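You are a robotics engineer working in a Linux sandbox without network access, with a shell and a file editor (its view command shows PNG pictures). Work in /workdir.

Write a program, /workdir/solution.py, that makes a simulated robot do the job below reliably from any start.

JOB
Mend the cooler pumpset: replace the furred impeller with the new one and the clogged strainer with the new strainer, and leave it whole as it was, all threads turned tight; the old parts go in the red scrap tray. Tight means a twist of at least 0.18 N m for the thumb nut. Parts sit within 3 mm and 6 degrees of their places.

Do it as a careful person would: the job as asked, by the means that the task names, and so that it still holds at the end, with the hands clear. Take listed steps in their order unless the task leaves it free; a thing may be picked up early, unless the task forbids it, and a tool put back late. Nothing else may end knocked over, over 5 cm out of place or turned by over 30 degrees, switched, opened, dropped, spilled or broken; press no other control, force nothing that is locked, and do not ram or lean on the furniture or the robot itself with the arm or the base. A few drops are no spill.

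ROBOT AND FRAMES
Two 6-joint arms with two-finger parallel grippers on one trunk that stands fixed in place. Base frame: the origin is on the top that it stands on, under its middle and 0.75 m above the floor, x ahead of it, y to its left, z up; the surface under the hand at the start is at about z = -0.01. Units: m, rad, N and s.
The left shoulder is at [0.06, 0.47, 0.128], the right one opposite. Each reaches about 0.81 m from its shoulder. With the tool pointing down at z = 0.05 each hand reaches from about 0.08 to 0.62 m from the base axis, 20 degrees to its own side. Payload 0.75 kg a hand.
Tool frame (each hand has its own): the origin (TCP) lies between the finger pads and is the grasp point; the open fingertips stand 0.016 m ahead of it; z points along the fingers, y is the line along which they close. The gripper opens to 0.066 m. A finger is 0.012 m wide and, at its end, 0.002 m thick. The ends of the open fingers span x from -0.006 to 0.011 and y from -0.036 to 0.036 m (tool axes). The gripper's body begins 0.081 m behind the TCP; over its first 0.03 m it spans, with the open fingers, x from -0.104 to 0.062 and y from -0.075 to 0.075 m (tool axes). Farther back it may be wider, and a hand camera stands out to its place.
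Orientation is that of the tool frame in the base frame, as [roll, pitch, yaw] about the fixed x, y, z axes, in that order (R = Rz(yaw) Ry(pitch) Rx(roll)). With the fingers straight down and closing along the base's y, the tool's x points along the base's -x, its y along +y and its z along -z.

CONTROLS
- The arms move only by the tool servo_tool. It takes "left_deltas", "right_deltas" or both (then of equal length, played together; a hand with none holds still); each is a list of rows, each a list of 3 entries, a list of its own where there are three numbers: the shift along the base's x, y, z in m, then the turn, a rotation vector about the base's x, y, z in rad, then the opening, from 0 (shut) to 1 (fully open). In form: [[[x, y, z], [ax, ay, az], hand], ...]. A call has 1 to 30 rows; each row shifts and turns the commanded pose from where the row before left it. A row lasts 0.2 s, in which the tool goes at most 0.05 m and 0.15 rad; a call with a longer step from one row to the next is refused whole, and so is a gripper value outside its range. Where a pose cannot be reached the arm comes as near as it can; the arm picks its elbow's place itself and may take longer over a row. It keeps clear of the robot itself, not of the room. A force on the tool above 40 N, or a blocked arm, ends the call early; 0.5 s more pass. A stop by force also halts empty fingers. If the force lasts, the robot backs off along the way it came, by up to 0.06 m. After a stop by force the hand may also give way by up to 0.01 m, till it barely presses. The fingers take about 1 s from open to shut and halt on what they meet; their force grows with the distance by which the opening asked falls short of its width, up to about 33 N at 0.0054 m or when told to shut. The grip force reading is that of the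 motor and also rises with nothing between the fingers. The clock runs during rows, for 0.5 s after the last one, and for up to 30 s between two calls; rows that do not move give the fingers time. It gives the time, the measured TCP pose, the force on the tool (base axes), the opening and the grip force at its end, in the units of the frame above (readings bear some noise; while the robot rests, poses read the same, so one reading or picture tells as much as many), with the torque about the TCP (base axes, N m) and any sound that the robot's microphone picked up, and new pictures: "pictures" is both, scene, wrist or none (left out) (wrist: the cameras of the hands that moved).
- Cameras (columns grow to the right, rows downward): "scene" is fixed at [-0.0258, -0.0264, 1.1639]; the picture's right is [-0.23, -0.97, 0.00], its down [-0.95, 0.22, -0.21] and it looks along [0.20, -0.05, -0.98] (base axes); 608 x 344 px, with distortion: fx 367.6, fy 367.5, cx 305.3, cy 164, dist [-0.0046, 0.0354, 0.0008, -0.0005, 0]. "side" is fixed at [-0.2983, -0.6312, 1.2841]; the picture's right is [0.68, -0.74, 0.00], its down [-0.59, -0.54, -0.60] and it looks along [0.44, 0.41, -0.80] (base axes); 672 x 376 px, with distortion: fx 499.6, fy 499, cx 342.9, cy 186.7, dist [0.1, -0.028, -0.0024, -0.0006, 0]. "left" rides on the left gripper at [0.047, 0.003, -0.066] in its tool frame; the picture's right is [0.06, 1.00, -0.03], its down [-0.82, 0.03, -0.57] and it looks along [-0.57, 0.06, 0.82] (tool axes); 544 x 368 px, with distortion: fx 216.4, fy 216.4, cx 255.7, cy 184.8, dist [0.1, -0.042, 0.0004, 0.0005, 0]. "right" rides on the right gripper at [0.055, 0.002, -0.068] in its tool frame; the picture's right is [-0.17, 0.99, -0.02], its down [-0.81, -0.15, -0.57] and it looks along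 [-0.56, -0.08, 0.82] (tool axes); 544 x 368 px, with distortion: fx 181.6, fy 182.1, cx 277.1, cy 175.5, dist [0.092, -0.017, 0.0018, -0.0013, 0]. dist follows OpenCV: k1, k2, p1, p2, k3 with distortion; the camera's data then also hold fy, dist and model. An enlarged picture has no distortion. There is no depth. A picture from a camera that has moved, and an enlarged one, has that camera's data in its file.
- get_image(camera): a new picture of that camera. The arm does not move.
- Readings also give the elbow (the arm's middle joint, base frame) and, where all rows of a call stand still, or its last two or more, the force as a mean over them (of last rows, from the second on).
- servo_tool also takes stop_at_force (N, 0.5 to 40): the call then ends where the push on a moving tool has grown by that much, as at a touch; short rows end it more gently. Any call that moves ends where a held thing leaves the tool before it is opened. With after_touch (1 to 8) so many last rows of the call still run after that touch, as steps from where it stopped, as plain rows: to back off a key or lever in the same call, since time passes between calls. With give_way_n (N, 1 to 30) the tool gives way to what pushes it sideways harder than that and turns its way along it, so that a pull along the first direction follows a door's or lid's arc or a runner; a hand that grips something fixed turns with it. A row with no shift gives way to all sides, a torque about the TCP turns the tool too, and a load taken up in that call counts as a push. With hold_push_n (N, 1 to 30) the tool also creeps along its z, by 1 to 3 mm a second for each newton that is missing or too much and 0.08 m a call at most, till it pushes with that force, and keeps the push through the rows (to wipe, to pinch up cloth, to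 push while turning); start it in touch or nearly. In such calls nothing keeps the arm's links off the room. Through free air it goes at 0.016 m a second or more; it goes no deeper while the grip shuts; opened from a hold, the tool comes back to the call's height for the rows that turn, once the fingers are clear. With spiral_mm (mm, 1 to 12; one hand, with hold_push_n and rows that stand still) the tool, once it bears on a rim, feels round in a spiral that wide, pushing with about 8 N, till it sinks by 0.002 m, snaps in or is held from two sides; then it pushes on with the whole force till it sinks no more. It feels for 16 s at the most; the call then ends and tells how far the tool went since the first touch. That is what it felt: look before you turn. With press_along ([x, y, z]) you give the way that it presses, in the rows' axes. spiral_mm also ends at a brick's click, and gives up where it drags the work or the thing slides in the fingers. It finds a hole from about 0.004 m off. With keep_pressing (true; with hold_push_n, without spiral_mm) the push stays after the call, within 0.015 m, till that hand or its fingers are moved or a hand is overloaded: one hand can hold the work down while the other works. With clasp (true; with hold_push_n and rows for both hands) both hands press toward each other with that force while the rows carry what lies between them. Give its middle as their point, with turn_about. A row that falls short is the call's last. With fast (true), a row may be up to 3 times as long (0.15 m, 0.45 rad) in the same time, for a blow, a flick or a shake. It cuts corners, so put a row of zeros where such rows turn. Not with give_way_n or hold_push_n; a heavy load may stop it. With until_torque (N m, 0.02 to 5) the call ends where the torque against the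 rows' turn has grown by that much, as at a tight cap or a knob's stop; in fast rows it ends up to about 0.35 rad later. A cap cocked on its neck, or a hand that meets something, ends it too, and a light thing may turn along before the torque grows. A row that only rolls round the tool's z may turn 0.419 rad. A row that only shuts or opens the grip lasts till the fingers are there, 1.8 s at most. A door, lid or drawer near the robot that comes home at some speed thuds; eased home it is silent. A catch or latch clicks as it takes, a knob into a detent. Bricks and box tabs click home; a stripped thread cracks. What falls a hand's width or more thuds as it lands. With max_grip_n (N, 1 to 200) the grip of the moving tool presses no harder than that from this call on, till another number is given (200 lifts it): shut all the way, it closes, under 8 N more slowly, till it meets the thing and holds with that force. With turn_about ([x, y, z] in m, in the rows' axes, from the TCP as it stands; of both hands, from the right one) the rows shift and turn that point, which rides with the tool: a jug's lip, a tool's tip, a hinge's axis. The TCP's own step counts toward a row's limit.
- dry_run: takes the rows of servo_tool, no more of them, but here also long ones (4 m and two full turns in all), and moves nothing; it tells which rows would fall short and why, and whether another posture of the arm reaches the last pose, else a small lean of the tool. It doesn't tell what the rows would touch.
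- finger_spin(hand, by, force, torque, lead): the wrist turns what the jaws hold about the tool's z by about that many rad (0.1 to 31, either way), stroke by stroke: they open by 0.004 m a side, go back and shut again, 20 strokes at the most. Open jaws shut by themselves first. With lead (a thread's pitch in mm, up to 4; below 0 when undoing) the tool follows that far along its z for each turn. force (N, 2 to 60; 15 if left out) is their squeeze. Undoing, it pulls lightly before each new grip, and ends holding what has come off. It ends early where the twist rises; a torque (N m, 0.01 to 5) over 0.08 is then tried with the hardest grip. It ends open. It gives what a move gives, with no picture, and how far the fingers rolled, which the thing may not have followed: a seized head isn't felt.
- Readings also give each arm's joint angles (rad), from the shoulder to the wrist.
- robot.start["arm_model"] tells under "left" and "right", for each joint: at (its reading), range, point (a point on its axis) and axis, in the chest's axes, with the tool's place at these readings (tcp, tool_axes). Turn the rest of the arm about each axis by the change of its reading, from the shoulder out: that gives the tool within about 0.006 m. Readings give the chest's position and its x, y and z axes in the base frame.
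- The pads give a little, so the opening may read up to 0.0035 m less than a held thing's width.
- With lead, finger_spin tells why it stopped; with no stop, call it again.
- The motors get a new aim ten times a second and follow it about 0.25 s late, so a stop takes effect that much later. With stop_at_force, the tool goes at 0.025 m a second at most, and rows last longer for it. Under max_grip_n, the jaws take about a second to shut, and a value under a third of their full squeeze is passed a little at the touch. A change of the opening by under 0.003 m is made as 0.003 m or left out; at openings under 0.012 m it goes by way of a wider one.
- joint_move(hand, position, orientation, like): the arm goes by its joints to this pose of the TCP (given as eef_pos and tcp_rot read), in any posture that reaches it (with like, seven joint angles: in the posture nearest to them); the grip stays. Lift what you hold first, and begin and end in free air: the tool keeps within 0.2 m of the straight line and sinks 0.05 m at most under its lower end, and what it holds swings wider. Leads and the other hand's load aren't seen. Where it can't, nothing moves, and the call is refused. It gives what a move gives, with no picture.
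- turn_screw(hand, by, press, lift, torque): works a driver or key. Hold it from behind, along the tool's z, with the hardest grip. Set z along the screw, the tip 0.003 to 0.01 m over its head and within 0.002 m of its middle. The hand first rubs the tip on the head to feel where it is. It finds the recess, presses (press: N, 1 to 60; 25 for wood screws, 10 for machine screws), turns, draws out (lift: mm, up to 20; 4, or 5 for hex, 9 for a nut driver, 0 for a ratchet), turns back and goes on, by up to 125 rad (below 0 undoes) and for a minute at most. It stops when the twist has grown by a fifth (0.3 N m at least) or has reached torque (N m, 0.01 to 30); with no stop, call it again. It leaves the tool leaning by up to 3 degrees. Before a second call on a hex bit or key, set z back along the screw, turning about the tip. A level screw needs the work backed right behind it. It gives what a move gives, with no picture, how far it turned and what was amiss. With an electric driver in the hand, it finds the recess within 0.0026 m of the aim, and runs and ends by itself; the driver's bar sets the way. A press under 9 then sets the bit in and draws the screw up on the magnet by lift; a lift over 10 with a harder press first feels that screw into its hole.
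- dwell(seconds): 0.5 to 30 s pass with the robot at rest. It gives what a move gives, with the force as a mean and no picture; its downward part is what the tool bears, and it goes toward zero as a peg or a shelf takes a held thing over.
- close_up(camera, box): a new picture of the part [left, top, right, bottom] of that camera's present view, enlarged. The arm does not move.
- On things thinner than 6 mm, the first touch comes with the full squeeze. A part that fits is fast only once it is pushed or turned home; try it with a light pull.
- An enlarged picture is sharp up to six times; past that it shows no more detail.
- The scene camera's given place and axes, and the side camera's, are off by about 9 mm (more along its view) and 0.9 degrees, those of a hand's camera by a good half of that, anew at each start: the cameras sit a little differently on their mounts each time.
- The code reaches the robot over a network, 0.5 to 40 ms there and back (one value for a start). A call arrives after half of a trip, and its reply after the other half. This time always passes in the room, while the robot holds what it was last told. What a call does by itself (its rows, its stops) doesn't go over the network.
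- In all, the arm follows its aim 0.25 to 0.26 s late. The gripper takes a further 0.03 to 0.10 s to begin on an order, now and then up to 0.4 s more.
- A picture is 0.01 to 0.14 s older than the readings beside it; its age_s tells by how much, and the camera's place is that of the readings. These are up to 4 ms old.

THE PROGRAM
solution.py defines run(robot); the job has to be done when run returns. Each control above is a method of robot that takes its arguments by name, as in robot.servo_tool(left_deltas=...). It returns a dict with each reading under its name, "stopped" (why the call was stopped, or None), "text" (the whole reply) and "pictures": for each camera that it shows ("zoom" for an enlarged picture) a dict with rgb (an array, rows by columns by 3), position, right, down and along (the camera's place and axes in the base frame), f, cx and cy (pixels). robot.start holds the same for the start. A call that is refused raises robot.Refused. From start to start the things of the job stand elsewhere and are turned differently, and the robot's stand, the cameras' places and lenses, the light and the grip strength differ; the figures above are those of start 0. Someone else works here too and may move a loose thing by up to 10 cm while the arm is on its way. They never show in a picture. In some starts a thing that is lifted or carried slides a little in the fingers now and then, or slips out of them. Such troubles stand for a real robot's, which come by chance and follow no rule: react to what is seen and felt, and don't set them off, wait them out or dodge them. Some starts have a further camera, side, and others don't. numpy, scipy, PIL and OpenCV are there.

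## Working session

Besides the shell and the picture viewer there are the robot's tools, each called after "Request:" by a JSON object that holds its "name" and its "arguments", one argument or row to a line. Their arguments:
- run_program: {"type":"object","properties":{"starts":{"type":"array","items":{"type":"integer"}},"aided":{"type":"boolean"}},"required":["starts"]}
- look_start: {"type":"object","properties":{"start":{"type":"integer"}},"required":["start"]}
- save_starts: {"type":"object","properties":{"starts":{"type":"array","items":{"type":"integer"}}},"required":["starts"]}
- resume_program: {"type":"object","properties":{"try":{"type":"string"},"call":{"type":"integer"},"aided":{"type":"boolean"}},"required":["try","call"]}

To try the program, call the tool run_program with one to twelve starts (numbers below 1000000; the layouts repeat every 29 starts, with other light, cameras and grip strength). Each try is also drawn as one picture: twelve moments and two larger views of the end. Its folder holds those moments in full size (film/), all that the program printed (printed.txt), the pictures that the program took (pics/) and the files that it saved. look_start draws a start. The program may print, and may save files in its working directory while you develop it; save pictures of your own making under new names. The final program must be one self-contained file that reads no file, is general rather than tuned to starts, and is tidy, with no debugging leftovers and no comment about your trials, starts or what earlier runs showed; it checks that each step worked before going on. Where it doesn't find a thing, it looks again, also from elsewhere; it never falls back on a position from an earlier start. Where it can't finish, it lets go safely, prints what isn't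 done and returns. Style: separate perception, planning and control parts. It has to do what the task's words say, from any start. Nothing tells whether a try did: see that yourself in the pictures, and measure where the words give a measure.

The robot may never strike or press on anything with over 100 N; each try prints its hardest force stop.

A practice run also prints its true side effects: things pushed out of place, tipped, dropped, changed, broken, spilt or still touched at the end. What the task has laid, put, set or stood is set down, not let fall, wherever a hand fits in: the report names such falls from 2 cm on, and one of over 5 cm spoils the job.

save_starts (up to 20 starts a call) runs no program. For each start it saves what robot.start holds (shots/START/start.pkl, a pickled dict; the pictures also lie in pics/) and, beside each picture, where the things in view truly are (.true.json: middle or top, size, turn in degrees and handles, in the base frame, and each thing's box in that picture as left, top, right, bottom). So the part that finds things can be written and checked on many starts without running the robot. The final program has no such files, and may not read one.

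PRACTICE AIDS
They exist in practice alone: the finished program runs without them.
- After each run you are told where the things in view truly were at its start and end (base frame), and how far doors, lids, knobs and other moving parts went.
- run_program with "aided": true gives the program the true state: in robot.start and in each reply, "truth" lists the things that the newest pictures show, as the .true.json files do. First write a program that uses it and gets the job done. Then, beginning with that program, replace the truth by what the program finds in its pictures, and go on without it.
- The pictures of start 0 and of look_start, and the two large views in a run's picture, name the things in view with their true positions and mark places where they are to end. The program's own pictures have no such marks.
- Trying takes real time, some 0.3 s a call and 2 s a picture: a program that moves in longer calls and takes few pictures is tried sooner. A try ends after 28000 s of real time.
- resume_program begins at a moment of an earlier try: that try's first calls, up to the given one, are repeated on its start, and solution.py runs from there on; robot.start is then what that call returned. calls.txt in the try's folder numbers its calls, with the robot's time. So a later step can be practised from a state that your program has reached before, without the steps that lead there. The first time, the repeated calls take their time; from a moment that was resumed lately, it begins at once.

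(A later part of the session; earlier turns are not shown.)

```bash
cd /workdir && cat src/g_arm.py && cat src/f_plan.py
```

```text
# ======================================================================================
# Control: one arm with its hand and camera
# ======================================================================================

class Dropped(Trouble):
    """A part has left the fingers."""


def tolerance(across, height, tilt, turn):
    """Tolerances in mm and degrees as a vector."""
    return np.array([across * MM, across * MM, height * MM, tilt * DEG, tilt * DEG, turn * DEG])


class Arm:
    """Moves a soft arm, whose joints stand still until their command has taken up a slack."""

    JITTER = np.array([0.0006, 0.002, 0.0012, 0.001, 0.0012, 0.002])
    IDLE_TORQUE = np.array([0, 0.6, 0.4, 0, 0, 0])
    GIVE = np.array([0.005, 0.0076, 0.004, 0.022, 0.011, 0.07])   # rad per N m

    def __init__(self, robot, side):
        self.robot, self.side = robot, side
        self.model = Kinematics(robot.start, side)
        self.opening = 1.0
        self.held = None
        self._read(robot.start)
        self.command = self.model.solve(up(0.005) @ pose(self.tool[:3, 3], self.tool[:3, :3].round()))
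        self.wound = np.zeros(6)   # how much of its slack each joint has taken up
        self.doubt = 0.0           # in the commanded turn, which a stop resets

    def _read(self, reply):
        turn = Rotation.from_euler("xyz", reply[self.side + "_tcp_rot"]).as_matrix()
        self.tool = pose(reply[self.side + "_eef_pos"], turn)
        self.angles = self.model.solve(self.tool)
        reach = length(self.model.wrist(self.tool)[:2])
        self.slack = np.array([0.0025, 0.005 + 0.033 * reach, 0.0065, 0.002, 0.003, 0.0045])
        self.width = reply[self.side + "_gripper_width"]
        self.force = np.array(reply[self.side + "_force"])
        wrench = np.r_[self.force, reply[self.side + "_moment"]]
        self.effort = self.IDLE_TORQUE - wrench @ self.model.jacobian(self.angles, (0, 0, -self.model.hand))

    def _sag(self, angles):
        """What the command has to add to the angles to bear the arm's weight."""
        reach = length(self.model.wrist(self.model.forward(angles))[:2])
        return np.array([0, 0.004 - 0.058 * reach, -0.006, 0, 0, 0])

    def _reckon(self, shift_share, turn_share):
        """Draw the reckoned command toward the one that the readings point to."""
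        reckoned = self.model.forward(self.command)
        way = gap(reckoned, self.model.forward(self.angles + self.wound + self._sag(self.angles)))
        self.command = self.model.solve(nudged(reckoned, way * np.repeat([shift_share, turn_share], 3)))

    def _rows(self, commands, turn_pace):
        rows = []
        for before, after in zip(commands, commands[1:]):
            way = gap(self.model.forward(before), self.model.forward(after))
            turn = max(length(way[3:]), abs(after[5] - before[5]))
            count = 1 + int(max(length(way[:3]) / 0.046, turn / turn_pace))
            poses = [self.model.forward(angles) for angles in np.linspace(before, after, count + 1)]
            rows += [gap(a, b) for a, b in zip(poses, poses[1:])]
        return rows

    def send(self, aims, rest=1, free=True, turn_pace=0.14, **options):
        """Lead the joints through these aims (angles plus slack); says whether the arm was stopped."""
        drift = self.command - self.angles - self.wound - self._sag(self.angles)
        commands = [self.command] + [aim + self._sag(aim) + drift * np.exp(-4 * length((aim - self.angles)[:3]) ** 2)
                                     for aim in aims]
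        last_aim = aims[-1] if aims else self.angles + self.wound
        rows = [[row[:3].tolist(), row[3:].tolist(), self.opening]
                for row in self._rows(commands, turn_pace) + [np.zeros(6)] * rest]
        stopped = False
        while rows and not stopped:
            reply = self.robot.servo_tool(**{self.side + "_deltas": rows[:30]}, **options)
            stopped, rows = bool(reply["stopped"]) or "out of reach" in reply["text"], rows[30:]
            self._read(reply)
        self.command, self.wound, felt = commands[-1], last_aim - self.angles, self.effort * self.GIVE
        if stopped:
            self.wound, self.doubt = felt, 1.0
            self._reckon(1.0, 1.0)
        elif free and (np.abs(felt / self.slack)[1:3] > 2.4).any():
            stopped = True
        elif free:
            self.wound, self.doubt = np.clip(felt, -self.slack, self.slack), self.doubt / (1 + self.doubt)
            self._reckon(max(self.doubt, 0.08), self.doubt)
        if self.held and self.width < 0.004:
            part, self.held = self.held, None
            raise Dropped(f"the {part.name} slipped from the fingers")
        return stopped

    def roll(self, angle, pace=0.4, **options):
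        """Turn the wrist alone to this angle."""
        aim = np.r_[self.angles[:5] + self.wound[:5] * bool(self.held), angle]
        first = np.r_[aim[:5], self.angles[5] + self.wound[5]]
        return self.send([aim] if self.held else [first, aim], free=not self.held, turn_pace=pace, **options)

    def glide(self, *targets, pace=0.03):
        """Go straight from pose to pose, at so many metres a row."""
        angles, wound, start, aims = self.angles, self.wound, self.tool, []
        for target in targets:
            way, roll = gap(start, target), abs(self.model.solve(target)[5] - angles[5])
            count = 1 + int(max(length(way[:3]) / pace, length(way[3:]) / 0.11, roll / 0.125))
            for start in self.model.between(start, target, np.arange(1, count + 1) / count):
                following = self.model.solve(start)
                angles, wound = following, np.clip(wound + 4 * (following - angles), -self.slack, self.slack)
                aims.append(angles + wound)
        if self.send(aims):
            raise Trouble(f"the {self.side} arm was stopped on its way")

    def error(self, target, point=(0, 0, 0)):
        return gap(self.tool @ pose(point), target @ pose(point))

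    def inch(self, target, limits, point):
        """One small step toward a pose, by those joints that gain more than their jitter costs."""
        error = self.error(target, point) / limits
        slopes = self.model.jacobian(self.angles, point) / limits[:, None]
        best, best_cost = None, np.inf
        for choice in range(1, 64):
            used = (choice >> np.arange(6)) & 1 == 1
            step = np.zeros(6)
            normal = slopes[:, used].T @ slopes[:, used] + np.eye(used.sum()) / 0.1 ** 2
            step[used] = np.linalg.solve(normal, slopes[:, used].T @ error)
            wound = np.where(used, np.sign(step) * self.slack, self.wound)
            jitter = used * (self.JITTER + 0.08 * np.abs(wound - self.wound))
            cost = ((slopes @ step - error) ** 2).sum() + ((slopes * jitter) ** 2).sum()
            if cost < best_cost:
                best, best_cost = step * min(1, 0.04 / max(np.abs(step).max(), 1e-9)) + wound, cost
        if self.send([self.angles + best]):
            raise Trouble(f"the {self.side} hand met something")

    def settle(self, target, limits, point=(0, 0, 0), tries=6):
        """Bring the read pose within limits of the target, at a point that rides on the tool."""
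        target = self.model.eased(target)
        way = gap(self.tool, target)
        if length(way[:3]) > 0.008 or length(way[3:]) > 0.04:
            self.glide(target, pace=0.015)
        for _ in range(tries):
            if np.abs(self.error(target, point) / limits).max() < 1:
                break
            self.inch(target, limits, point)

    def feed(self, goal, lag, point=(0, 0, 0), step=0.002, steer=False, push=30.0):
        """Step up or down to a pose till the tool is there, trails by lag or pushes too hard.

        Returns the way that is left."""
        error = self.error(goal, point)
        sign = np.sign(error[2])
        left = ahead = abs(error[2])
        trim, most, free_force = np.zeros(6), tolerance(4, 0, 1.5, 1.5), None
        while left > step / 3 and left - ahead < lag:
            ahead -= step
            target = nudged(up(-sign * ahead) @ goal @ pose(point), trim) @ pose(np.negative(point))
            angles = self.model.solve(self.model.eased(target))
            rates = np.linalg.lstsq(self.model.jacobian(angles), sign * np.eye(6)[2], rcond=1e-3)[0]
            stopped = self.send([angles + np.clip(0.02 * rates, -self.slack, self.slack)], free=False)
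            error = self.error(goal, point)
            left = sign * error[2]
            trim = np.clip(trim + 0.5 * steer * error, -most, most)
            free_force = self.force[2] if free_force is None or left - ahead < 0.0008 else free_force
            if stopped or (left - ahead > 0.0018 and sign * (free_force - self.force[2]) > push):
                break
        return left

    def heave(self, way, most=35.0):
        """Go up or down against a tight fit, easing off any sideways force. Returns the way that is left."""
        start, sign, done, push = self.tool, np.sign(way), 0.0, 0.0
        for _ in range(24):
            share = np.clip((most + 3 - push) / 24, 0.25, 1)
            slopes = self.model.jacobian(self.angles, (0, 0, -self.model.hand))[:3]
            wound = np.clip(self.wound, -self.slack, self.slack)
            wound[1:3] = (self.wound + self.GIVE * (np.r_[0.7 * self.force[:2], 2 * share * sign] @ slopes))[1:3]
            target = self.model.eased(up(sign * (done + 0.002 * share)) @ start)
            stopped = self.send([self.model.solve(target) + wound], rest=2, free=False)
            done, push = sign * (self.tool[2, 3] - start[2, 3]), -sign * self.force[2]
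            if stopped or done > abs(way) - 0.0007 or push > most:
                break
        return abs(way) - done

    def shove(self, force):
        """Push sideways, by the arm's swing, with up to this force, and ease off again."""
        start, lever = self.angles, length((self.tool[:3, 3] - self.model.shoulder)[:2])
        for swing in np.arange(1, 14) * 0.012 * np.sign(force):
            stopped = self.send([start + swing * np.array([1, 0, 0, 0, 0, 0.5])], rest=2, free=False)
            if stopped or self.effort[0] / (force * lever) > 1 or abs(self.angles[0] - start[0]) > 0.07:
                break
        self.send([start], rest=2, free=False)

    def relax(self):
        """Take the strain off the joints where they stand."""
        self.send([self.angles], free=False)

    def grip(self, width, force=200):
        self.opening = float(np.clip(width / 0.066, 0, 1))
        self.held = self.held if width == 0 else None
        self.send([], rest=3, free=False, max_grip_n=force)


class Hand(Arm):
    """An arm with its camera. What it sees lies a little shifted and tilted against the table's map."""

    def __init__(self, robot, side):
        super().__init__(robot, side)
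        self.picture = robot.start["pictures"][side]
        self.mount = inverse(self.tool) @ camera_pose(self.picture)
        self.rest = pose([0.29, 0.52 * np.sign(self.model.shoulder[1]), 0.28]) @ DOWN
        self.shift, self.droop = np.zeros(3), np.eye(3)
        self.pump = None   # the pump's frame as this hand sees it
        self.hold = None   # the held part's frame in the tool's

    def _swing(self, place):
        return rot([0, 0, np.arctan2(*(place - self.model.shoulder)[1::-1])])

    def register(self, seen, mapped):
        """Learn shift and tilt from one frame that is known both ways."""
        swing = self._swing(seen[:3, 3])
        self.shift, self.droop = seen[:3, 3] - mapped[:3, 3], swing.T @ seen[:3, :3] @ mapped[:3, :3].T @ swing

    def _tilt(self, place):
        return self._swing(place) @ self.droop @ self._swing(place).T

    def expect(self, frame):
        """A frame of the map as this hand will see it from close by."""
        return pose(frame[:3, 3] + self.shift, self._tilt(frame[:3, 3]) @ frame[:3, :3])

    def mapped(self, frame):
        """A frame that this hand sees now, in the map."""
        place = self.tool[:3, 3]
        return pose(place - self.shift, self._tilt(place).T) @ pose(-place) @ frame

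    def _masked(self, view):
        for side in (-1, 1):
            outline = view.project(apply(self.tool, finger_points(side, self.width, FINGER_OUTLINE) * MM))
            cv2.fillPoly(view.free, [outline.round().astype(np.int32)], 0)
            cv2.polylines(view.free, [outline.round().astype(np.int32)], True, 0, 9)
        return view

    def _close_up(self, points, margin):
        camera = self.tool @ self.mount
        reply = self.robot.close_up(camera=self.side, box=zoom_box(self.picture, camera, points, margin))
        return View(reply["pictures"]["zoom"], camera)

    def view(self, points, margin=0.006):
        return self._masked(self._close_up(points, margin))

    def map_view(self, points, margin=0.0):
        """A view in the map's frame."""
        to_map = self.mapped(np.eye(4))
        view = self.view(apply(inverse(to_map), points), margin)
        view.camera = to_map @ view.camera
        if self.held:
            view.obstacles = [(self.held.shape, to_map @ self.tool @ self.hold)]
        return view

    def overview(self):
        return [self.map_view([self.mapped(self.tool)[:3, 3]], 1.0)]

    def calibrate(self):
        """Find where the camera sits from the outline of the fingers; says whether that worked."""
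        shape = finger_shape(self.width)
        view = self._close_up(apply(self.tool, shape.samples[:, :3] * MM), 0.004)
        guesses = [pose(view.camera[:3, 2] * depth * MM) @ self.tool for depth in range(-12, 13, 3)]
        fit = search(view, shape, guesses, 0.016, (0.005,) * 6, keep=14)
        if fit.support > 0.65:
            self.mount = inverse(fit.frame) @ view.camera
        return fit.support > 0.65


# ======================================================================================
# Planning: reach, clearance, grasps, places and routes
# ======================================================================================

class Kinematics:
    """An arm's joints: swing, lean, elbow bend, forearm roll, wrist pitch and tool roll."""

    def __init__(self, start, side):
        model, joints = start["arm_model"][side], [0, 1, 3, 4, 5, 6]
        points = np.array(list(model["point"]) + [model["tcp"]]) + start["chest position"]
        self.shoulder = points[1]
        self.upper, self.fore, self.hand = (length(points[b] - points[a]) for a, b in ((1, 3), (3, 5), (5, 7)))
        self.span = 0.988 * (self.upper + self.fore)
        zero = np.array(model["at"])[joints] - self.solve(pose(points[7], np.transpose(model["tool_axes"])))
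        self.limits = np.array(model["range"])[joints] - (zero * [0, 1, 1, 0, 1, 0])[:, None]

    def elbow(self, angles):
        return pose(self.shoulder) @ spin(angles[0]) @ pitch(angles[1]) @ up(self.upper) @ pitch(angles[2])

    def forward(self, angles):
        wrist = spin(angles[3]) @ pitch(angles[4]) @ spin(angles[5])
        return self.elbow(angles) @ up(self.fore) @ wrist @ up(self.hand)

    def wrist(self, tool):
        """From the shoulder to the wrist."""
        return tool[:3, 3] - self.hand * tool[:3, 2] - self.shoulder

    def solve(self, tool):
        x, y, z = self.wrist(tool)
        cosine = (x * x + y * y + z * z - self.upper ** 2 - self.fore ** 2) / (2 * self.upper * self.fore)
        bend = np.arccos(np.clip(cosine, -1, 1))
        lean = np.arctan2(np.hypot(x, y), z) - np.arctan2(np.sin(bend), self.upper / self.fore + np.cos(bend))
        arm = [np.arctan2(y, x), lean, bend]
        turn = self.elbow(arm)[:3, :3].T @ tool[:3, :3]
        return np.r_[arm, np.arctan2(turn[1, 2], turn[0, 2]), tilt_of(turn), np.arctan2(turn[2, 1], -turn[2, 0])]

    def jacobian(self, angles, point=(0, 0, 0)):
        here = self.forward(angles) @ pose(point)
        return np.array([gap(here, self.forward(angles + step) @ pose(point)) for step in 1e-5 * np.eye(6)]).T / 1e-5

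    def spare(self, tool):
        """How much farther (m) the arm could reach; below zero if a joint is near its end."""
        angles = self.solve(tool)
        room = np.minimum(angles - self.limits[:, 0], self.limits[:, 1] - angles)
        if room.min() < 0.11 or room[5] < 0.3 or angles[4] < 0.5:
            return -1.0
        return self.span - length(self.wrist(tool))

    def eased(self, tool):
        """The pose, leaning outward just as far as the arm needs to reach it."""
        outward = tool[:3, 3] - self.shoulder
        step = np.array([0, 0, 0, outward[1], -outward[0], 0]) * 0.005 / length(outward[:2])
        for _ in range(200):
            if length(self.wrist(tool)) < self.span and self.solve(tool)[4] < self.limits[4, 1] - 0.1:
                break
            tool = nudged(tool, step)
        return tool

    def between(self, start, end, shares):
        """Poses along a straight line, turning the way round that the wrist allows."""
        (lean_a, yaw_a), (lean_b, yaw_b) = lean_and_yaw(start), lean_and_yaw(end)
        change = self.solve(end) - self.solve(start)
        turn = change[0] - change[5] + wrap(yaw_b - yaw_a - change[0] + change[5])
        return [self.eased(pose(start[:3, 3] + share * (end[:3, 3] - start[:3, 3]),
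                                rot(lean_a + share * (lean_b - lean_a))) @ spin(yaw_a + share * turn) @ DOWN)
                for share in shares]


def lean_and_yaw(tool):
    axis = np.array([tool[1, 2], -tool[0, 2], 0])
    lean = axis * np.arctan2(length(axis), -tool[2, 2]) / max(length(axis), 1e-9)
    return lean, yaw_of(pose(axes=rot(-lean)) @ tool @ DOWN)


def hand_points(width):
    """Points (m) on the fingers, opened so wide, and on the gripper's body and camera."""
    rims = [(-2, 9, 3, 16), (-8, 12, 10, 0), (-16, 17, 22, -25), (-25, 20, 37, -50)]
    fingers = [(x, side * (width / MM / 2 + thickness), z)
               for back, front, thickness, z in rims for x in (back, front) for side in (-1, 0, 1)]
    body = [(x, y, z) for x in (-104, -76, -48, -20, 8, 35, 62) for y in range(-75, 76, 25) for z in (-81, -125)]
    camera = [(x, y, z) for x, z in ((45, -52), (80, -72), (95, -100)) for y in (-25, 25)]
    return np.array(fingers) * MM, np.array(body + camera) * MM


class Obstacles:
    """Distances from a hand to whatever stands on the table, from a map of its heights."""

    LEVEL = 0.006

    def __init__(self, heights, width=0.066):
        self.fingers, self.body = hand_points(width)
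        flat = np.array([np.minimum(depth_in(heights <= z), 0.06) for z in np.arange(0, 0.38, self.LEVEL)])
        self.field = flat.copy()
        for rise in range(1, 10):
            self.field[rise:] = np.minimum(self.field[rise:], np.hypot(flat[:-rise], (rise - 0.5) * self.LEVEL))

    def distance(self, points):
        levels = np.clip(np.round((points[:, 2] - TABLE) / self.LEVEL).astype(int), 0, len(self.field) - 1)
        return float(self.field[(levels,) + cell_of(points)].min())

    def clearance(self, model, tool, fingers=True, load=None):
        """The room round an arm; its fingers, being better placed than the rest, need less."""
        wrist, elbow = model.shoulder + model.wrist(tool), model.elbow(model.solve(tool))[:3, 3]
        links = np.vstack([np.linspace(elbow, wrist, 9), np.linspace(wrist, apply(tool, [0, 0, -0.125]), 4)])
        body = apply(tool, self.body)
        room = [self.distance(body), body[:, 2].min() - TABLE, 2 * (self.distance(links) - 0.035)]
        if fingers:
            room.append(2.5 * self.distance(apply(tool, self.fingers)))
        if load is not None:
            room.append(1.5 * self.distance(apply(tool, load)))
        return min(room)


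def grasp_of(part, yaw, slant=0.0):
    """The tool's pose in a part's frame, with the pads on its gripping cylinder."""
    pad = np.array([0.0 if part.kind is NUT and not slant else 0.0025, 0, 0.008])
    height = part.kind.shoulder * part.unit + 0.012 + 0.004 * min(np.cos(slant), 0)
    return spin(yaw) @ up(height) @ pitch(slant) @ DOWN @ pose(-pad)


class Place(NamedTuple):
    frame: np.ndarray
    where: str          # "pump", "table" or "tray"
    cost: float = 0.0


class Carry(NamedTuple):
    cost: float
    hand: object
    grasp: np.ndarray
    target: Place


def pose_cost(hand, place, grasp, obstacles):
    """How awkward it is to hold a part at a place; infinite if it can't be done."""
    tool = place.frame @ grasp
    slant = tilt_of(tool @ DOWN)
    if slant > 52 * DEG or abs(tool[2, 1]) > 0.14:
        return np.inf
    spare = min(hand.model.spare(hand.expect(tool)), hand.model.spare(hand.expect(up(0.025) @ tool)))
    if spare < 0:
        return np.inf
    room = obstacles.clearance(hand.model, tool, fingers=place.where == "table")
    if room < 0.004:
        return np.inf
    faults = [slant / (21 * DEG), max(0.04 - room, 0) / 0.009, max(0.02 - spare, 0) / 0.012]
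    return place.cost + np.square(faults).sum()


def plan_delivery(hand, part, grasp, targets, obstacles, cost=0.0, best=Carry(np.inf, None, None, None)):
    """The best target for a part that is held in this way, unless a better plan is known."""
    for target in targets:
        total = cost + 0.1 * abs(yaw_of(target.frame @ grasp @ DOWN))
        if target.where == "pump":
            askew = (target.frame @ grasp)[:3, 1] @ targets[0].frame[:3, 0]
            total += askew ** 2 * (4 if part.kind.ears else 1)
        if total + target.cost < best.cost:
            total += pose_cost(hand, target, grasp, obstacles)
            best = Carry(total, hand, grasp, target) if total < best.cost else best
    return best


def plan_carry(hands, part, source, targets, obstacles):
    """The best hand, grasp and target for taking a part from one place to another."""
    best = Carry(np.inf, None, None, None)
    for slant in np.array([0, -12, 12, -24, 24, -36, 36, -45, 45, -63, 63, -81, 81, -99, 99, -117, 117, 180]) * DEG:
        for hand in hands:
            for yaw in np.arange(24) * 15 * DEG:
                grasp = grasp_of(part, yaw, slant)
                cost = pose_cost(hand, source, grasp, obstacles)
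                if cost < best.cost:
                    best = plan_delivery(hand, part, grasp, targets, obstacles, cost, best)
    return best


def plan_relay(hands, part, source, targets, stops, obstacles, toll):
    """The next carry toward the targets: straight there or, at a toll, to a stop where a better grasp is had."""
    targets = targets + [stop._replace(cost=stop.cost + toll) for stop in stops[0]]
    carry, tilt = plan_carry(hands, part, source, targets, obstacles), part.resting(source.frame)[1]
    if not tilt or carry.cost < 10 + toll:
        return carry
    turned = []
    for frame, where, cost in sum(stops, []):
        lying = Place(frame @ part.posture(part.kind.tilts[1]), where, cost + toll)
        cost = plan_carry(hands, part, lying, targets, obstacles).cost
        turned += [Place(frame @ part.posture(min(tilt, 135)) @ spin(yaw * DEG), where, cost) for yaw in range(0, 180, 30)]
    return min(carry, plan_carry(hands, part, source, turned, obstacles), key=lambda carry: carry.cost)


def parking_places(free, part, near, hands, count=6):
    """Places on the bare table, close to a point, that all these hands reach."""
    room = depth_in(free) - max(part.extent, 0.03)
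    cost = np.where(room > 0.012, (np.maximum(0.05 - room, 0) / 0.015) ** 2, np.inf) + distance_from(near) / 0.1
    for hand in hands:
        radius = distance_from(hand.model.shoulder - hand.shift)
        cost += (np.maximum(np.abs(radius - 0.39) - 0.11, 0) / 0.03) ** 2
    places = []
    while len(places) < count and np.isfinite(cost.min()):
        cell = np.unravel_index(cost.argmin(), cost.shape)
        places.append(Place(pose([*GRID[cell], TABLE]), "table", cost[cell]))
        cost[distance_from(GRID[cell]) < 0.05] = np.inf
    return [place._replace(frame=place.frame @ spin(yaw * DEG)) for place in places for yaw in range(0, 360, 45)]


def tray_room(tray, part, frame, others):
    """The least gap from a part to the tray's walls and to other discs, all in the tray's frame."""
    gaps = []
    for middle, radius in part.discs(frame):
        gaps.append((tray.size / 2 - 0.008 - np.abs(middle[:2])).min() - radius)
        gaps += [length((middle - other)[:2]) - radius - size for other, size in others]
    return min(gaps)


def tray_places(tray, part, others):
    """Places in the tray; a part with ears lies aslant and leaves a corner free."""
    frames = []
    for x, y in ((1, 1), (1, -1), (-1, 1), (-1, -1)):
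        if part.kind.ears:
            middle = pose([*(tray.size * [-0.08 * x, -0.07 * y]), 0.004])
            frames += [middle @ spin((x * y * 52 + turn) * DEG) for turn in (0, 180)]
        else:
            middles = [pose([*((tray.size / 2 - 0.008 - part.extent - margin * MM) * [x, y]), 0.004])
                       for margin in range(6, 30, 2)]
            middle = max(middles, key=lambda frame: tray_room(tray, part, frame, others))
            frames += [middle @ spin(turn * DEG) for turn in range(0, 360, 45)]
    return [Place(tray.frame @ frame, "tray", max(0.015 - tray_room(tray, part, frame, others), 0) / 0.002)
            for frame in frames]


def viewpoint(model, place):
    """A pose at a place, or as near as the arm gets upright, with the camera looking outward."""
    outward = (place - model.shoulder) * [1, 1, 0]
    short = max(length(outward) - 0.51, 0.02)
    return pose(place - short * outward / length(outward)) @ spin(np.arctan2(outward[1], outward[0])) @ DOWN


def lookouts(hand, obstacles):
    """Poses from which a hand's camera overlooks the table."""
    shoulder = hand.model.shoulder
    for radius, swing in ((0.40, 40), (0.32, 75), (0.46, 62), (0.46, 20), (0.28, 10)):
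        place = apply(pose(shoulder) @ spin(-np.sign(shoulder[1]) * swing * DEG), [radius, 0, 0.27 - shoulder[2]])
        for roll in (-2.3, -0.8, 0.8, 2.3):
            tool = pose(place) @ DOWN
            tool = tool @ spin(roll - hand.model.solve(tool)[5])
            if obstacles.clearance(hand.model, tool) > 0.04:
                yield tool


def plan_route(model, start, end, obstacles, load):
    """Poses to pass between two others: up, across as low as is safe, and down."""
    best, lowest = (-np.inf, None), max(start[2, 3], end[2, 3])
    for height in np.arange(lowest, max(lowest, 0.30) + 0.01, 0.02):
        first, last = (up(height - frame[2, 3]) @ frame for frame in (start, end))
        for turning in ([], [pose(first[:3, 3], last[:3, :3])], [pose(last[:3, 3], first[:3, :3])]):
            route = [first] + turning + [last]
            if any(abs(model.solve(frame)[5]) > 2.8 for frame in turning):
                continue
            room = min(obstacles.clearance(model, tool, load=load) for a, b in zip(route, route[1:])
                       for tool in model.between(a, b, np.linspace(0.04, 0.96, 16)))
            if room > 0.035:
                return route + [end]
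            if room - 0.003 > best[0]:
                best = (room, route + [end])
            if not turning and height < 0.24:
                break
    return best[1]
```

```bash
cd /workdir && cat src/c_parts.py && cat src/d_view.py
```

```text
# Measures in mm of a pumpset whose studs stand 100 mm apart. The pump's frame lies on the
# shaft, level with the casing's rim, with y through the studs; a part's lies in its underside.
STUD_Y = 50.0
STUD_TOP = 19.8
SHAFT_TOP = 2.6
RIM_HEIGHT = 127.5
THREAD_PITCH = 0.95
THREAD_LENGTH = 6.0


def add_body(shape):
    shape.cylinder(31.6, -16.5, 0, edges="top wall", bore=25.8)
    shape.cylinder(31.6, -20.8, -16.5, edges="foot wall")
    shape.cylinder(3.95, -16.5, 1.1, edges="top")
    for y in (-STUD_Y, STUD_Y):
        shape.box(9.15, 14.6, -6.8, 0, y=np.sign(y) * 44.6)
        shape.cylinder(2.9, 0, 18.0, y, edges="foot wall")
        shape.cylinder(1.85, 18.0, STUD_TOP, y, edges="top")
    fine, shape.step = shape.step, 3.0
    shape.cylinder(13.8, -55, -20.8, edges="wall")
    shape.cylinder(32.0, -60, -55, edges="")
    shape.cylinder(35.0, -95.2, -60, edges="foot wall")
    shape.cylinder(45.2, -115.3, -95.2)
    shape.box(57.9, 81.9, -RIM_HEIGHT, -115.3)
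    shape.step = fine


def add_plate(shape, low, high):
    shape.cylinder(31.7, low, high)
    shape.box(7.65, STUD_Y, low, high)
    for y in (-STUD_Y, STUD_Y):
        shape.cylinder(10.1, low, high, y)
        shape.ring(3.4, high, y, side=1)


def add_cover(shape, y, z):
    add_plate(shape, z, z + 4.3)
    shape.cylinder(16.35, z + 4.3, z + 17.7, y, bore=12.25)


def add_strainer(shape, y, z):
    add_plate(shape, z, z + 3.6)
    shape.cylinder(26.0, z + 3.6, z + 32.9, y, edges="top wall")


def add_nut(shape, y, z):
    shape.cylinder(7.0, z, z + 33.0, y, edges="foot wall")
    shape.cylinder(12.2, z + 33.0, z + 46.3, y)
    shape.ring(3.8, z, y)


def add_impeller(shape, y, z):
    shape.cylinder(23.15, z, z + 2.5, y, edges="top foot")
    shape.cylinder(8.2, z + 2.5, z + 13.0, y, edges="")
    shape.cylinder(8.2, z + 13.0, z + 29.4, y, edges="top wall", bore=4.0)
    for vane in range(6):
        for side in (-1.0, 1.0):
            ends = [[side - 3.5, 9, 13.0], [side - 3.0, 22, 13.0]]
            shape.line(*apply(pose([0, y, z]) @ spin((60 * vane + 2) * DEG), ends))


class Kind(NamedTuple):
    build: Callable
    symmetry: int    # how often it repeats in a turn; 0 if it is round
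    radius: float    # of its body
    ears: bool
    height: float
    grip: float      # diameter of the cylinder that the fingers take
    shoulder: float  # height that the fingertips stay above
    seat: float      # height of its underside on the pump
    entry: float     # height at which it meets its studs or its shaft
    pushes: tuple    # in newtons, that are tried in turn to seat it
    tilts: tuple     # in degrees, with which it may rest on the table


NUT = Kind(add_nut, 0, 12.2, False, 46.3, 24.4, 25.5, 7.75, STUD_TOP, (), (0, 81, 180))
STRAINER = Kind(add_strainer, 2, 31.7, True, 32.9, 52.0, 10.0, 4.25, STUD_TOP, (15, 24), (0,))
COVER = Kind(add_cover, 2, 31.7, True, 17.7, 32.7, 3.8, 0.0, STUD_TOP, (15, 24), (0,))
IMPELLER = Kind(add_impeller, 6, 23.2, False, 29.4, 16.4, 12.5, -16.4, SHAFT_TOP, (31, 36, 38), (0, 90))

# Colours as weights for brightness, red less green and green less blue, against the table.
BLUE = (0.0, -1.0, -1.0)
ORANGE = (0.0, 1.0, 0.3)
YELLOWISH = (0.0, 0.3, 1.0)
WHITE = (1.0, 0.0, 0.0)


class Part:
    """One part of the pumpset, and where it is."""

    def __init__(self, name, kind, colour, scale, y=0.0, mounted=True):
        self.name, self.kind, self.colour, self.y = name, kind, colour, y
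        self.unit = scale * MM
        self.shape = Shape(scale)
        self.shape.step = 1.6 if kind.ears else 1.0
        kind.build(self.shape, 0.0, 0.0)
        self.extent = self.unit * (STUD_Y + 10.1 if kind.ears else kind.radius)
        self.bounds = corners(kind.radius * self.unit, self.extent, 0, kind.height * self.unit)
        self.mounted = mounted
        self.rise = 0.0     # above its seat, while it is on the pump
        self.frame = None   # where it was last seen, while it is loose

    def seat(self, rise=0.0):
        """Its place in the pump's frame."""
        return pose(self.unit * np.array([0, self.y, self.kind.seat + rise]))

    def middle(self, frame):
        return apply(frame, [0, 0, self.kind.height * self.unit / 2])

    def lowest(self, frame):
        return apply(frame, self.shape.samples[:, :3] * self.unit)[:, 2].min()

    def posture(self, tilt):
        """Its frame when it rests, tilted by so many degrees, with its middle over the origin."""
        frame = pitch(tilt * DEG) @ up(-self.kind.height * self.unit / 2)
        return up(-self.lowest(frame)) @ frame

    def resting(self, frame):
        """The upright frame under its middle, and the tilt with which it rests."""
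        tilt = min(self.kind.tilts, key=lambda tilt: abs(tilt * DEG - tilt_of(frame)))
        heading = np.arctan2(frame[1, 2], frame[0, 2]) if tilt % 180 else yaw_of(frame @ pitch(-tilt * DEG))
        return pose([*self.middle(frame)[:2], self.lowest(frame)]) @ spin(heading), tilt

    def discs(self, frame):
        """Middles and radii of the discs that make up its footprint."""
        discs = [(0, 0, self.kind.radius), (0, self.kind.height, self.kind.grip / 2)]
        discs += [(y, 0, 10.1) for y in (-50, -38, 38, 50) if self.kind.ears]
        return [(apply(frame, [0, y * self.unit, z * self.unit]), radius * self.unit) for y, z, radius in discs]


def pump_shape(scale, parts):
    shape = Shape(scale)
    add_body(shape)
    for part in parts:
        part.kind.build(shape, part.y, part.kind.seat + part.rise)
    return shape


def casing_shade(scale):
    """The dark gap inside the casing's wall, in which an impeller's rim can't be made out."""
    shape = Shape(scale)
    shape.cylinder(31.6, -20, 0, edges="", bore=21.5)
    return shape


def pumpset(scale):
    parts = [Part("furred impeller", IMPELLER, YELLOWISH, scale),
             Part("cover", COVER, WHITE, scale),
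             Part("clogged strainer", STRAINER, YELLOWISH, scale),
             Part("right nut", NUT, YELLOWISH, scale, y=-STUD_Y),
             Part("left nut", NUT, YELLOWISH, scale, y=STUD_Y),
             Part("new impeller", IMPELLER, ORANGE, scale, mounted=False),
             Part("new strainer", STRAINER, BLUE, scale, mounted=False)]
    return {part.name: part for part in parts}


def finger_points(side, width, points):
    """Points given from a finger's inner face (mm), in the tool's frame (mm)."""
    return (np.array(points, float) + [0, width / MM / 2, 0]) * [1, side, 1]


def finger_shape(width):
    shape = Shape()
    shape.step = 0.7
    for side in (-1, 1):
        for ends in ([(8.6, 0, 16), (-1.3, -0.1, 15.9)], [(-1.3, -0.1, 15.9), (-18.1, 4.65, -30)],
                     [(8.6, 1.45, 16), (15.65, 17.5, -20)]):
            shape.line(*finger_points(side, width, ends))
    return shape


FINGER_OUTLINE = [(8.6, 0, 16), (8.6, 1.5, 16), (16.6, 19.8, -25), (19, 80, -24), (-25, 80, -48),
                  (-25, 6.5, -48), (-1.3, 0, 16)]


# ======================================================================================
# Perception: pictures and the fitting of shapes to their edges
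# ======================================================================================

def camera_pose(picture):
    axes = np.array([picture["right"], picture["down"], picture["along"]], float).T
    return pose(picture["position"], Rotation.from_matrix(axes).as_matrix())


def lens_matrix(picture):
    return np.array([[picture["f"], 0, picture["cx"]],
                     [0, picture.get("fy", picture["f"]), picture["cy"]], [0, 0, 1]])


def zoom_box(picture, camera, points, margin=0.0):
    """The part of a camera's view that shows these points."""
    local = apply(inverse(camera), points)
    local[:, 2] = np.maximum(local[:, 2], np.linalg.norm(local[:, :2], axis=1) / 1.4)
    pixels = cv2.projectPoints(local, np.zeros(3), np.zeros(3), lens_matrix(picture),
                               np.array(picture.get("dist", np.zeros(5)), float))[0][:, 0]
    size = np.array(picture["rgb"].shape[1::-1])
    extent = np.ptp(pixels, axis=0) + 2 * margin * picture["f"] / np.median(local[:, 2])
    half = size * np.clip((extent / size).max(), 1 / 6, 0.95) / 2
    middle = np.clip((pixels.min(0) + pixels.max(0)) / 2, half, size - half)
    return [int(round(value)) for value in (*(middle - half), *(middle + half))]


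def sample(image, pixels):
    pixels = np.asarray(pixels, np.float32)
    count = pixels.size // 2
    rows = np.zeros((count // 256 + 1, 256, 2), np.float32)
    rows.reshape(-1, 2)[:count] = pixels.reshape(-1, 2).clip(-9, 9999)
    values = cv2.remap(image, rows, None, cv2.INTER_LINEAR, borderMode=cv2.BORDER_CONSTANT)
    return values.reshape((-1,) + image.shape[2:])[:count].reshape(pixels.shape[:-1] + image.shape[2:])


class View:
    """An undistorted picture, its camera's pose and what is known to stand in the way."""

    def __init__(self, picture, camera=None):
        self.lens = lens_matrix(picture)
        self.rgb = np.ascontiguousarray(picture["rgb"], np.uint8)
        if picture.get("dist") is not None:
            self.rgb = cv2.undistort(self.rgb, self.lens, np.array(picture["dist"], float))
        self.camera = camera_pose(picture) if camera is None else camera
        self.size = np.array(self.rgb.shape[1::-1])
        self.free = np.zeros(self.rgb.shape[:2], np.uint8)
        self.free[3:-3, 3:-3] = 255
        self.obstacles = []
        tone = np.log(cv2.GaussianBlur(self.rgb.astype(np.float32), (0, 0), 0.9) + 60)
        red, green, blue = cv2.split(tone)
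        tone = cv2.merge([(red + green + blue) / 3, 1.5 * (red - green), 0.75 * (red + green) - 1.5 * blue])
        dx, dy = cv2.Sobel(tone, -1, 1, 0, scale=1 / 8), cv2.Sobel(tone, -1, 0, 1, scale=1 / 8)
        self.tensor = cv2.merge([(dx * dx - dy * dy).sum(2), 2 * (dx * dy).sum(2), (dx * dx + dy * dy).sum(2)])
        self.grain = max(float(np.sqrt(np.percentile(self.tensor[::3, ::3, 2], 30))), 0.0015)

    def project(self, points):
        local = apply(inverse(self.camera), points)
        return (local @ self.lens.T)[..., :2] / np.maximum(local[..., 2:], 1e-3)

    def rays(self, pixels):
        pixels = np.asarray(pixels, float)
        lifted = np.concatenate([pixels, np.ones_like(pixels[..., :1])], -1)
        return lifted @ np.linalg.inv(self.lens).T @ self.camera[:3, :3].T

    def on_level(self, pixels, z):
        rays = self.rays(pixels)
        return self.camera[:3, 3] + rays * (z - self.camera[2, 3]) / rays[..., 2:]

    def shows(self, points):
        seen = sample(self.free, self.project(points)) > 250
        for shape, frame in self.obstacles:
            local = inverse(frame)
            seen &= ~shape.blocks(apply(local, points), apply(local, self.camera[:3, 3]), grow=0.8)
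        return seen

    def brightness(self, points):
        """The median brightness of those points that it shows; zero if there are none."""
        shown = points[self.shows(points)]
        return float(np.median(sample(self.rgb, self.project(shown)).mean(1))) if len(shown) else 0.0

    def outline(self, shape, frame):
        """Visible edge points in the shape's frame, with their pixels and normals."""
        points, tangents, seen = shape.edges(apply(inverse(frame), self.camera[:3, 3]))
        seen &= self.shows(apply(frame, points))
        pixels = self.project(apply(frame, points[seen]))
        along = self.project(apply(frame, points[seen] + 1e-4 * tangents[seen])) - pixels
        along /= np.maximum(np.linalg.norm(along, axis=1, keepdims=True), 1e-9)
        return points[seen], pixels, along[:, ::-1] * [1, -1], seen

    def contrast(self, tensor, normal_x, normal_y):
        """How much the colour changes across an edge with this normal, less than along it."""
        aligned = tensor[..., 0] * (normal_x ** 2 - normal_y ** 2) + tensor[..., 1] * 2 * normal_x * normal_y
        return np.sqrt(np.maximum(2 * aligned - tensor[..., 2], 0))

    def belief(self, contrast):
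        """Contrast as a trust, from 0 to 1, that it is an edge and not grain."""
        return contrast ** 2 / (contrast ** 2 + (2.5 * self.grain + 0.004) ** 2)

    def crossings(self, pixels, normals, reach):
        """Offsets and trust of the edges met along each normal within so many pixels."""
        steps = np.arange(-reach, reach + 0.1, 0.5)
        tensor = sample(self.tensor, pixels[:, None] + steps[:, None] * normals[:, None])
        profile = self.contrast(tensor, normals[:, :1], normals[:, 1:])
        profile = cv2.GaussianBlur(profile, (5, 1), 1.0)
        before, here, after = profile[:, :-2], profile[:, 1:-1], profile[:, 2:]
        peak = (here > before) & (here >= after)
        fine = 0.25 * (after - before) / np.maximum(2 * here - before - after, 1e-9)
        return steps[1:-1] + np.where(peak, fine, 0), np.where(peak, self.belief(here), 0)


class Fit:
    """A fitted pose, the share of its edges that the picture bears out, and their number."""

    def __init__(self, frame, support=0.0, count=0):
        self.frame, self.support, self.count = frame, support, count

    def score(self):
        return self.support * self.count / (self.count + 20)


def pixel_slopes(view, frame, points, normals):
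    """Motion of edge pixels along their normals for a shift and turn in the shape's axes."""
    relative = inverse(view.camera) @ frame
    local = apply(relative, points)
    scaled = normals * [view.lens[0, 0], view.lens[1, 1]] / local[:, 2:]
    by_shift = np.c_[scaled, -(scaled * local[:, :2]).sum(1) / local[:, 2]] @ relative[:3, :3]
    return np.c_[by_shift, np.cross(points, by_shift)]


def pull_of_edges(offsets, trust, moved, blur):
    """Where the nearby edges draw each sample, and how firmly."""
    miss = offsets - moved[:, None]
    weights = trust * np.exp(-0.5 * (miss / blur) ** 2)
    total = weights.sum(1)
    return (weights * miss).sum(1) / (total + 1e-9), total / (total + 0.25)


def refine(view, shape, frame, blur=4.0, prior=None, spread=(0.02,) * 3 + (0.1,) * 3):
    """Draw a pose onto the edges; spread says how far it is likely to lie from the prior."""
    prior = frame if prior is None else prior
    stiffness = np.diag(1 / np.square(spread))
    while True:
        points, pixels, normals, _ = view.outline(shape, frame)
        if len(points) < 12:
            return Fit(frame)
        offsets, trust = view.crossings(pixels, normals, np.ceil(2.5 * blur + 2))
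        for _ in range(6):
            moved = ((view.project(apply(frame, points)) - pixels) * normals).sum(1)
            miss, weight = pull_of_edges(offsets, trust, moved, blur)
            slopes = pixel_slopes(view, frame, points, normals)
            weighted = slopes.T * weight / (2 * blur) ** 2
            step = np.linalg.solve(weighted @ slopes + stiffness, weighted @ miss - stiffness @ offset(prior, frame))
            frame = frame @ nudged(np.eye(4), step)
        if blur <= 0.8:
            break
        blur = max(0.8, blur * 0.6)
    moved = ((view.project(apply(frame, points)) - pixels) * normals).sum(1)
    support = (trust * np.exp(-0.5 * ((offsets - moved[:, None]) / 1.0) ** 2)).max(1)
    return Fit(frame, float(support.mean()), len(points))


def slide(view, shape, frame, reach, count=3):
    """The best places, with scores, for a shape that is slid by up to reach (m) across the view."""
    depth = apply(inverse(view.camera), frame[:3, 3])[2]
    _, pixels, normals, _ = view.outline(shape, frame)
    if len(pixels) < 12:
        return []
    if not hasattr(view, "layers"):
        view.layers = []
        for angle in np.arange(12) * np.pi / 12:
            layer = view.belief(view.contrast(view.tensor, np.cos(angle), np.sin(angle)))
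            layer = cv2.GaussianBlur(cv2.dilate(layer.astype(np.float32), np.ones((3, 3))), (0, 0), 1.5)
            view.layers.append((layer - 0.5 * cv2.GaussianBlur(layer, (0, 0), 8))[::2, ::2])
    span = int(np.clip(reach * view.lens[0, 0] / depth / 2, 2, 150))
    layers = [np.pad(layer, span + 1) for layer in view.layers]
    votes = np.zeros((2 * span + 1,) * 2, np.float32)
    bins = np.round(np.arctan2(normals[:, 1], normals[:, 0]) * 12 / np.pi).astype(int) % 12
    for (column, row), k in zip(np.round(pixels / 2).astype(int) + 1, bins):
        votes += layers[k][row:row + 2 * span + 1, column:column + 2 * span + 1]
    rows, columns = np.nonzero(votes == cv2.dilate(votes, np.ones((5, 5))))
    found = []
    for k in np.argsort(-votes[rows, columns])[:count]:
        pixel = view.project(frame[:3, 3]) + 2 * (np.array([columns[k], rows[k]]) - span)
        place = view.camera[:3, 3] + depth * view.rays(pixel)
        found.append((votes[rows[k], columns[k]] / (len(pixels) + 20), pose(place, frame[:3, :3])))
    return found


def search(view, shape, guesses, reach, spread, keep=8):
    """The best fit of a shape from several guessed poses, each slid across the view."""
    found = [hit for guess in guesses for hit in slide(view, shape, guess, reach)]
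    found.sort(key=lambda hit: -hit[0])
    fits = [refine(view, shape, frame, 4.0, spread=spread) for _, frame in found[:keep]]
    return max(fits, key=Fit.score, default=Fit(guesses[0]))
```

```bash
cd /workdir && cat dev/debug.py dev/trace.py dev/mid.py dev/exp6.py; cat res.sh lg.sh; ls runs | tail -30; cat /tmp/t2.py
```

```text
import pickle, time, zlib
np.set_printoptions(precision=2,suppress=True,linewidth=200)
def fmt(g): return np.r_[g[:3]*1e3,g[3:]/DEG]
NPIC=[0]
def dump(view,items,text):
    im=view.rgb.copy()
    for k,(sh,T) in enumerate(items):
        for p in view.outline(sh,T)[1]:
            x,y=np.round(p).astype(int);im[y,x]=[(0,255,0),(255,0,255),(0,255,255)][k%3]
    NPIC[0]+=1;cv2.putText(im,f'{NPIC[0]} {text}',(3,14),0,.45,(255,255,0));cv2.imwrite(f'v{NPIC[0]:03d}.png',im[...,::-1])
def extra(o): return [l for l in o['text'].split('\n') if not l.startswith(('left_','right_','chest','t:','right joints allow','left joints allow'))]
class Recorder:
    def __init__(s,robot,calls=0): s.robot=robot;s.start=robot.start;s.Refused=robot.Refused;s.calls=calls;s.truth=robot.start.get('truth',[]);s.trace=[];s.t=0
    def __getattr__(s,name):
        f=getattr(s.robot,name)
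        def call(**k):
            r=f(**k);s.calls+=1;s.t=r.get('t',s.t)
            if r.get('pictures'): s.pic=list(r['pictures'].values())[0];s.truth=r.get('truth',[])
            s.trace.append((s.calls,name,k,{a:b for a,b in r.items() if a not in('pictures','truth')}))
            if name!='close_up':
                e=[l for l in extra(r) if l and not l.startswith('stops so far')]
                if e: log('   !!',name,[l[:230] for l in e])
            return r
        return call
# development harness: logging, overlays, checkpoints
import traceback,sys,os
cv2.setNumThreads(1)
LOG=open('log.txt','w');REC=[None];VIEWS=[]
def log(*a): print(f'[{REC[0].calls} {REC[0].t:.0f}]',*a,file=LOG,flush=True)
def flush_views(keep=0):
    while len(VIEWS)>keep:
        v=VIEWS.pop(0);im=v.rgb.copy();txt=v.tag
        for k,(sc,px) in enumerate(v.best.values()):
            for x,y in np.round(px).astype(int):
                if 0<=x<im.shape[1] and 0<=y<im.shape[0]:im[y,x]=[(0,255,0),(255,0,255),(0,255,255)][k%3]
            txt+=' %.2f'%sc[1]
        cv2.putText(im,f'{v.n} {txt}',(3,14),0,.45,(255,255,0));cv2.imwrite(f'v{v.n:04d}.jpg',im[...,::-1],[1,92])
_vi=View.__init__
def vi(s,*a,**k):
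    _vi(s,*a,**k);s.n=REC[0].calls;s.best={};s.tag='/'.join([f.name for f in traceback.extract_stack() if f.name not in('vi','_close_up','view','map_view','w','<lambda>','<listcomp>')][-3:]);flush_views();VIEWS.append(s)
View.__init__=vi
_refine=refine
def refine(view,shape,*a,**k):
    f=_refine(view,shape,*a,**k)
    if f.count and f.score()>view.best.get(id(shape),[(-1,)])[0][0]: view.best[id(shape)]=((f.score(),f.support),view.outline(shape,f.frame)[1])
    return f
def sups(): return ' '.join('%.2f'%b[0][1] for b in VIEWS[-1].best.values()) if VIEWS else ''
def hook(cls,name,after):
    f=getattr(cls,name)
    def w(s,*a,**k):
        r=f(s,*a,**k);log(name,after(s,r,*a,**k));return r
    setattr(cls,name,w)
def rel(s):
    h=s.hand;T=inverse(h.pump@h.held.seat())@h.tool@h.hold;n=h.held.kind.symmetry
    return f'rel {T[:3,3]*1e3} tilt {T[:2,2]/DEG} yaw {wrap(yaw_of(T)/DEG,360/n) if n else 0:.1f}' if length(T[:3,3])<.08 else ''
hook(Worker,'watch_held',lambda s,r,*a:f'{sups()} hold {s.hand.hold[:3,3]*1e3} {s.hand.hold[:2,2]/DEG} {rel(s)}')
hook(Worker,'watch_mounted',lambda s,r,p,*a:f'{sups()} rise {p.rise:.2f} {fmt(offset(s.hand.pump@p.seat(p.rise),r))} tool {apply(inverse(r),s.hand.tool[:3,3])*1e3} {(inverse(s.hand.pump)@s.hand.tool)[:2,2]/DEG} w {s.hand.width}')
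hook(Worker,'watch_loose',lambda s,r,p,f,*a:f'{sups()} {fmt(gap(f,r))} map {p.frame[:3,3]*1e3}')
hook(View,'brightness',lambda s,r,p:f'{r:.0f} n {s.shows(p).sum()}')
hook(Arm,'shove',lambda s,r,*a:f'F {s.force}')
Arm.doubt=0.
hook(Worker,'gauge_scale',lambda s,r:f'{s.bench.scale:.4f} -> {r:.4f}')
hook(Worker,'close_on',lambda s,r,p,*a:f'{s.hand.width*1e3:.1f} of {p.kind.grip*p.unit*1e3:.1f} hold {s.hand.hold[:3,3]*1e3} {s.hand.hold[:2,2]/DEG}')
hook(Hand,'register',lambda s,r,*a:f'{s.side} {s.shift*1e3} {rotvec(s.droop)/DEG}')
hook(Hand,'calibrate',lambda s,r:f'{sups()} {s.mount[:3,3]*1e3}')
hook(Arm,'feed',lambda s,r,g,*a,**k:f'left {r*1e3:.1f} F {s.force} err {fmt(s.error(g))}')
hook(Arm,'heave',lambda s,r,*a,**k:f'left {r*1e3:.1f} F {s.force} wound {s.wound*1e3}')
hook(Arm,'roll',lambda s,r,*a,**k:f'{s.angles[5]:.3f} cmd {s.command[5]:.3f} twist {s.effort[5]:.2f} {r}')
hook(Bench,'spot_part',lambda s,r,e,p:f'{p.name} {r} {sups()} {np.r_[p.frame[:3,3]*1e3,tilt_of(p.frame)/DEG] if p.frame is not None else None}')
hook(Job,'plan',lambda s,r,p,w,n:f'{p.name} {r.hand.side} cost {r.cost:.1f} slant {np.arctan2(r.grasp[2,0],-r.grasp[2,2])/DEG:.0f} to {r.target.where} {r.target.frame[:2,3]} yaw {yaw_of(r.target.frame@r.grasp@DOWN)/DEG:.0f}')
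class Saver(pickle.Pickler):
    def persistent_id(s,o): return 'robot' if isinstance(o,Recorder) else None
class Loader(pickle.Unpickler):
    def persistent_load(s,p): return REC[0]
    def find_class(s,m,n): return globals()[n] if m==__name__ else super().find_class(m,n)
Kind.__reduce_ex__=lambda s,p:(kind_named,(s.build.__name__[4:].upper(),))
def kind_named(n): return globals()[n]
View.__getstate__=lambda s:dict(camera=s.camera)
def checkpoint(job,k):
    import types
    m=types.ModuleType(__name__);vars(m).update(globals());sys.modules[__name__]=m
    Saver(open(f'ck{k}.pkl','wb')).dump((job,REC[0].calls))
NT=[0]
def ti(s,m):
    Exception.__init__(s,m);log('!! TROUBLE',m,[f.name for f in traceback.extract_stack() if f.name!='w'][-6:-1]);NT[0]+=1
    if NT[0]>MAXT: raise RuntimeError('too many troubles')
Trouble.__init__=ti
MAXT=6
RESUME=None
def run(robot):
    REC[0]=robot=Recorder(robot);first=0
    if RESUME: first=RESUME[1];job,robot.calls=Loader(open(f'/workdir/runs/{RESUME[0]}/ck{first}.pkl','rb')).load()
    else: job=Job(robot)
    try:
        for k,(text,action,*a) in list(enumerate(job.steps()))[first:]:
            checkpoint(job,k);log('=====',k,text);
            if not job.attempt(text,action,*a): print('GAVE UP',k);break
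        else: print('ALL DONE')
    except Exception as e:
        log(traceback.format_exc());print('FAILED',k,text,repr(e))
    finally: flush_views();pickle.dump(robot.trace,open('trace.pkl','wb'));log('cpu',time.process_time())

def mid(robot,run,k,call):
    REC[0]=robot=Recorder(robot)
    job,_=Loader(open(f'/workdir/runs/{run}/ck{k}.pkl','rb')).load();robot.calls=call
    for h in job.hands:
        h._read(robot.start);h.wound=np.clip(h.effort*h.GIVE,-h.slack,h.slack);h.command=h.angles+h._sag(h.angles)+h.wound;h.doubt=.5
    return robot,job

def truth(robot,cam,*names):
    robot.get_image(camera=cam)
    return [(t['name'][-8:],t['centre'],t['yaw'],t.get('tilt')) for t in robot.truth if any(n in t['name'] for n in names)]
def run(robot):
    robot,job=mid(robot,'017_start8',3,277)
    h,o=job.hands;w=job.workers[h];p=job.bench.parts['clogged strainer'];c=job.bench.parts['cover'];h.opening=0;o.opening=o.width/.066
    try:
        def show(t):
            tr=truth(robot,'scene','cover','clogged');print(t,[a[1:] for a in tr],h.force,h.effort,h.width);return tr
        w.watch_pump(reach=0.015);h.held=p;h.hold=inverse(h.tool)@h.pump@p.seat()
        snd=h.send
        def send(*a,**k):
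            r=snd(*a,**k);show(traceback.extract_stack()[-2].name);return r
        h.send=send
        w.part_from_cover(p);h.send=snd;w.draw_off(p);show('end')
    except Exception: print(traceback.format_exc()[-400:])
    finally: flush_views();pickle.dump(robot.trace,open('trace.pkl','wb'))
#!/bin/bash
# res.sh RUN STEP : build for resuming
cd /workdir; ./build.sh debug trace; sed -i "s/^RESUME=None/RESUME=('$1',$2)/" solution.py; grep "===== $2 " runs/$1/log.txt
#!/bin/bash
# lg.sh RUN [from step] [to step]
sed -n "/===== ${2:-0} /,/===== ${3:-99} /p" /workdir/runs/$1/log.txt | grep -v '^ ' | tr -s ' ' | cut -c1-${W:-170}
017_start0
017_start10
017_start11
017_start12
017_start13
017_start14
017_start2
017_start4
017_start5
017_start7
017_start8
017_start9
018_start8
019_start8
020_start8
021_start8
022_start8
023_start8
024_start0
024_start10
024_start11
024_start14
024_start30
024_start32
024_start35
024_start37
024_start41
024_start5
024_start8
024_start9
exec(open('/workdir/dev/off.py').read())
REC[0]=r=Recorder(Replay('024_start14',14));job=Job(r)
try: job.look_over()
except Trouble as e: print(e,r.robot.n)
h=job.hands[1];v=VIEWS[-1];st=job.bench.stack();print(job.bench.scale,h.pump[:3,3],yaw_of(h.pump)/DEG)
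print('mount change',fmt(offset(inverse(Hand(r,'right').tool)@camera_pose(h.picture),h.mount)))
G=[up(z*MM)@h.pump@pose(axes=rot(np.array([a,b,y])*DEG)) for z in(-12,0,12) for y in range(-20,21,4) for a in(-8,0,8) for b in (-8,0,8)]
t=time.time();f=search(v,st,G,0.07,(0.02,)*3+(0.1,)*3,12);print(f.support,fmt(gap(h.pump,f.frame)),time.time()-t)
```

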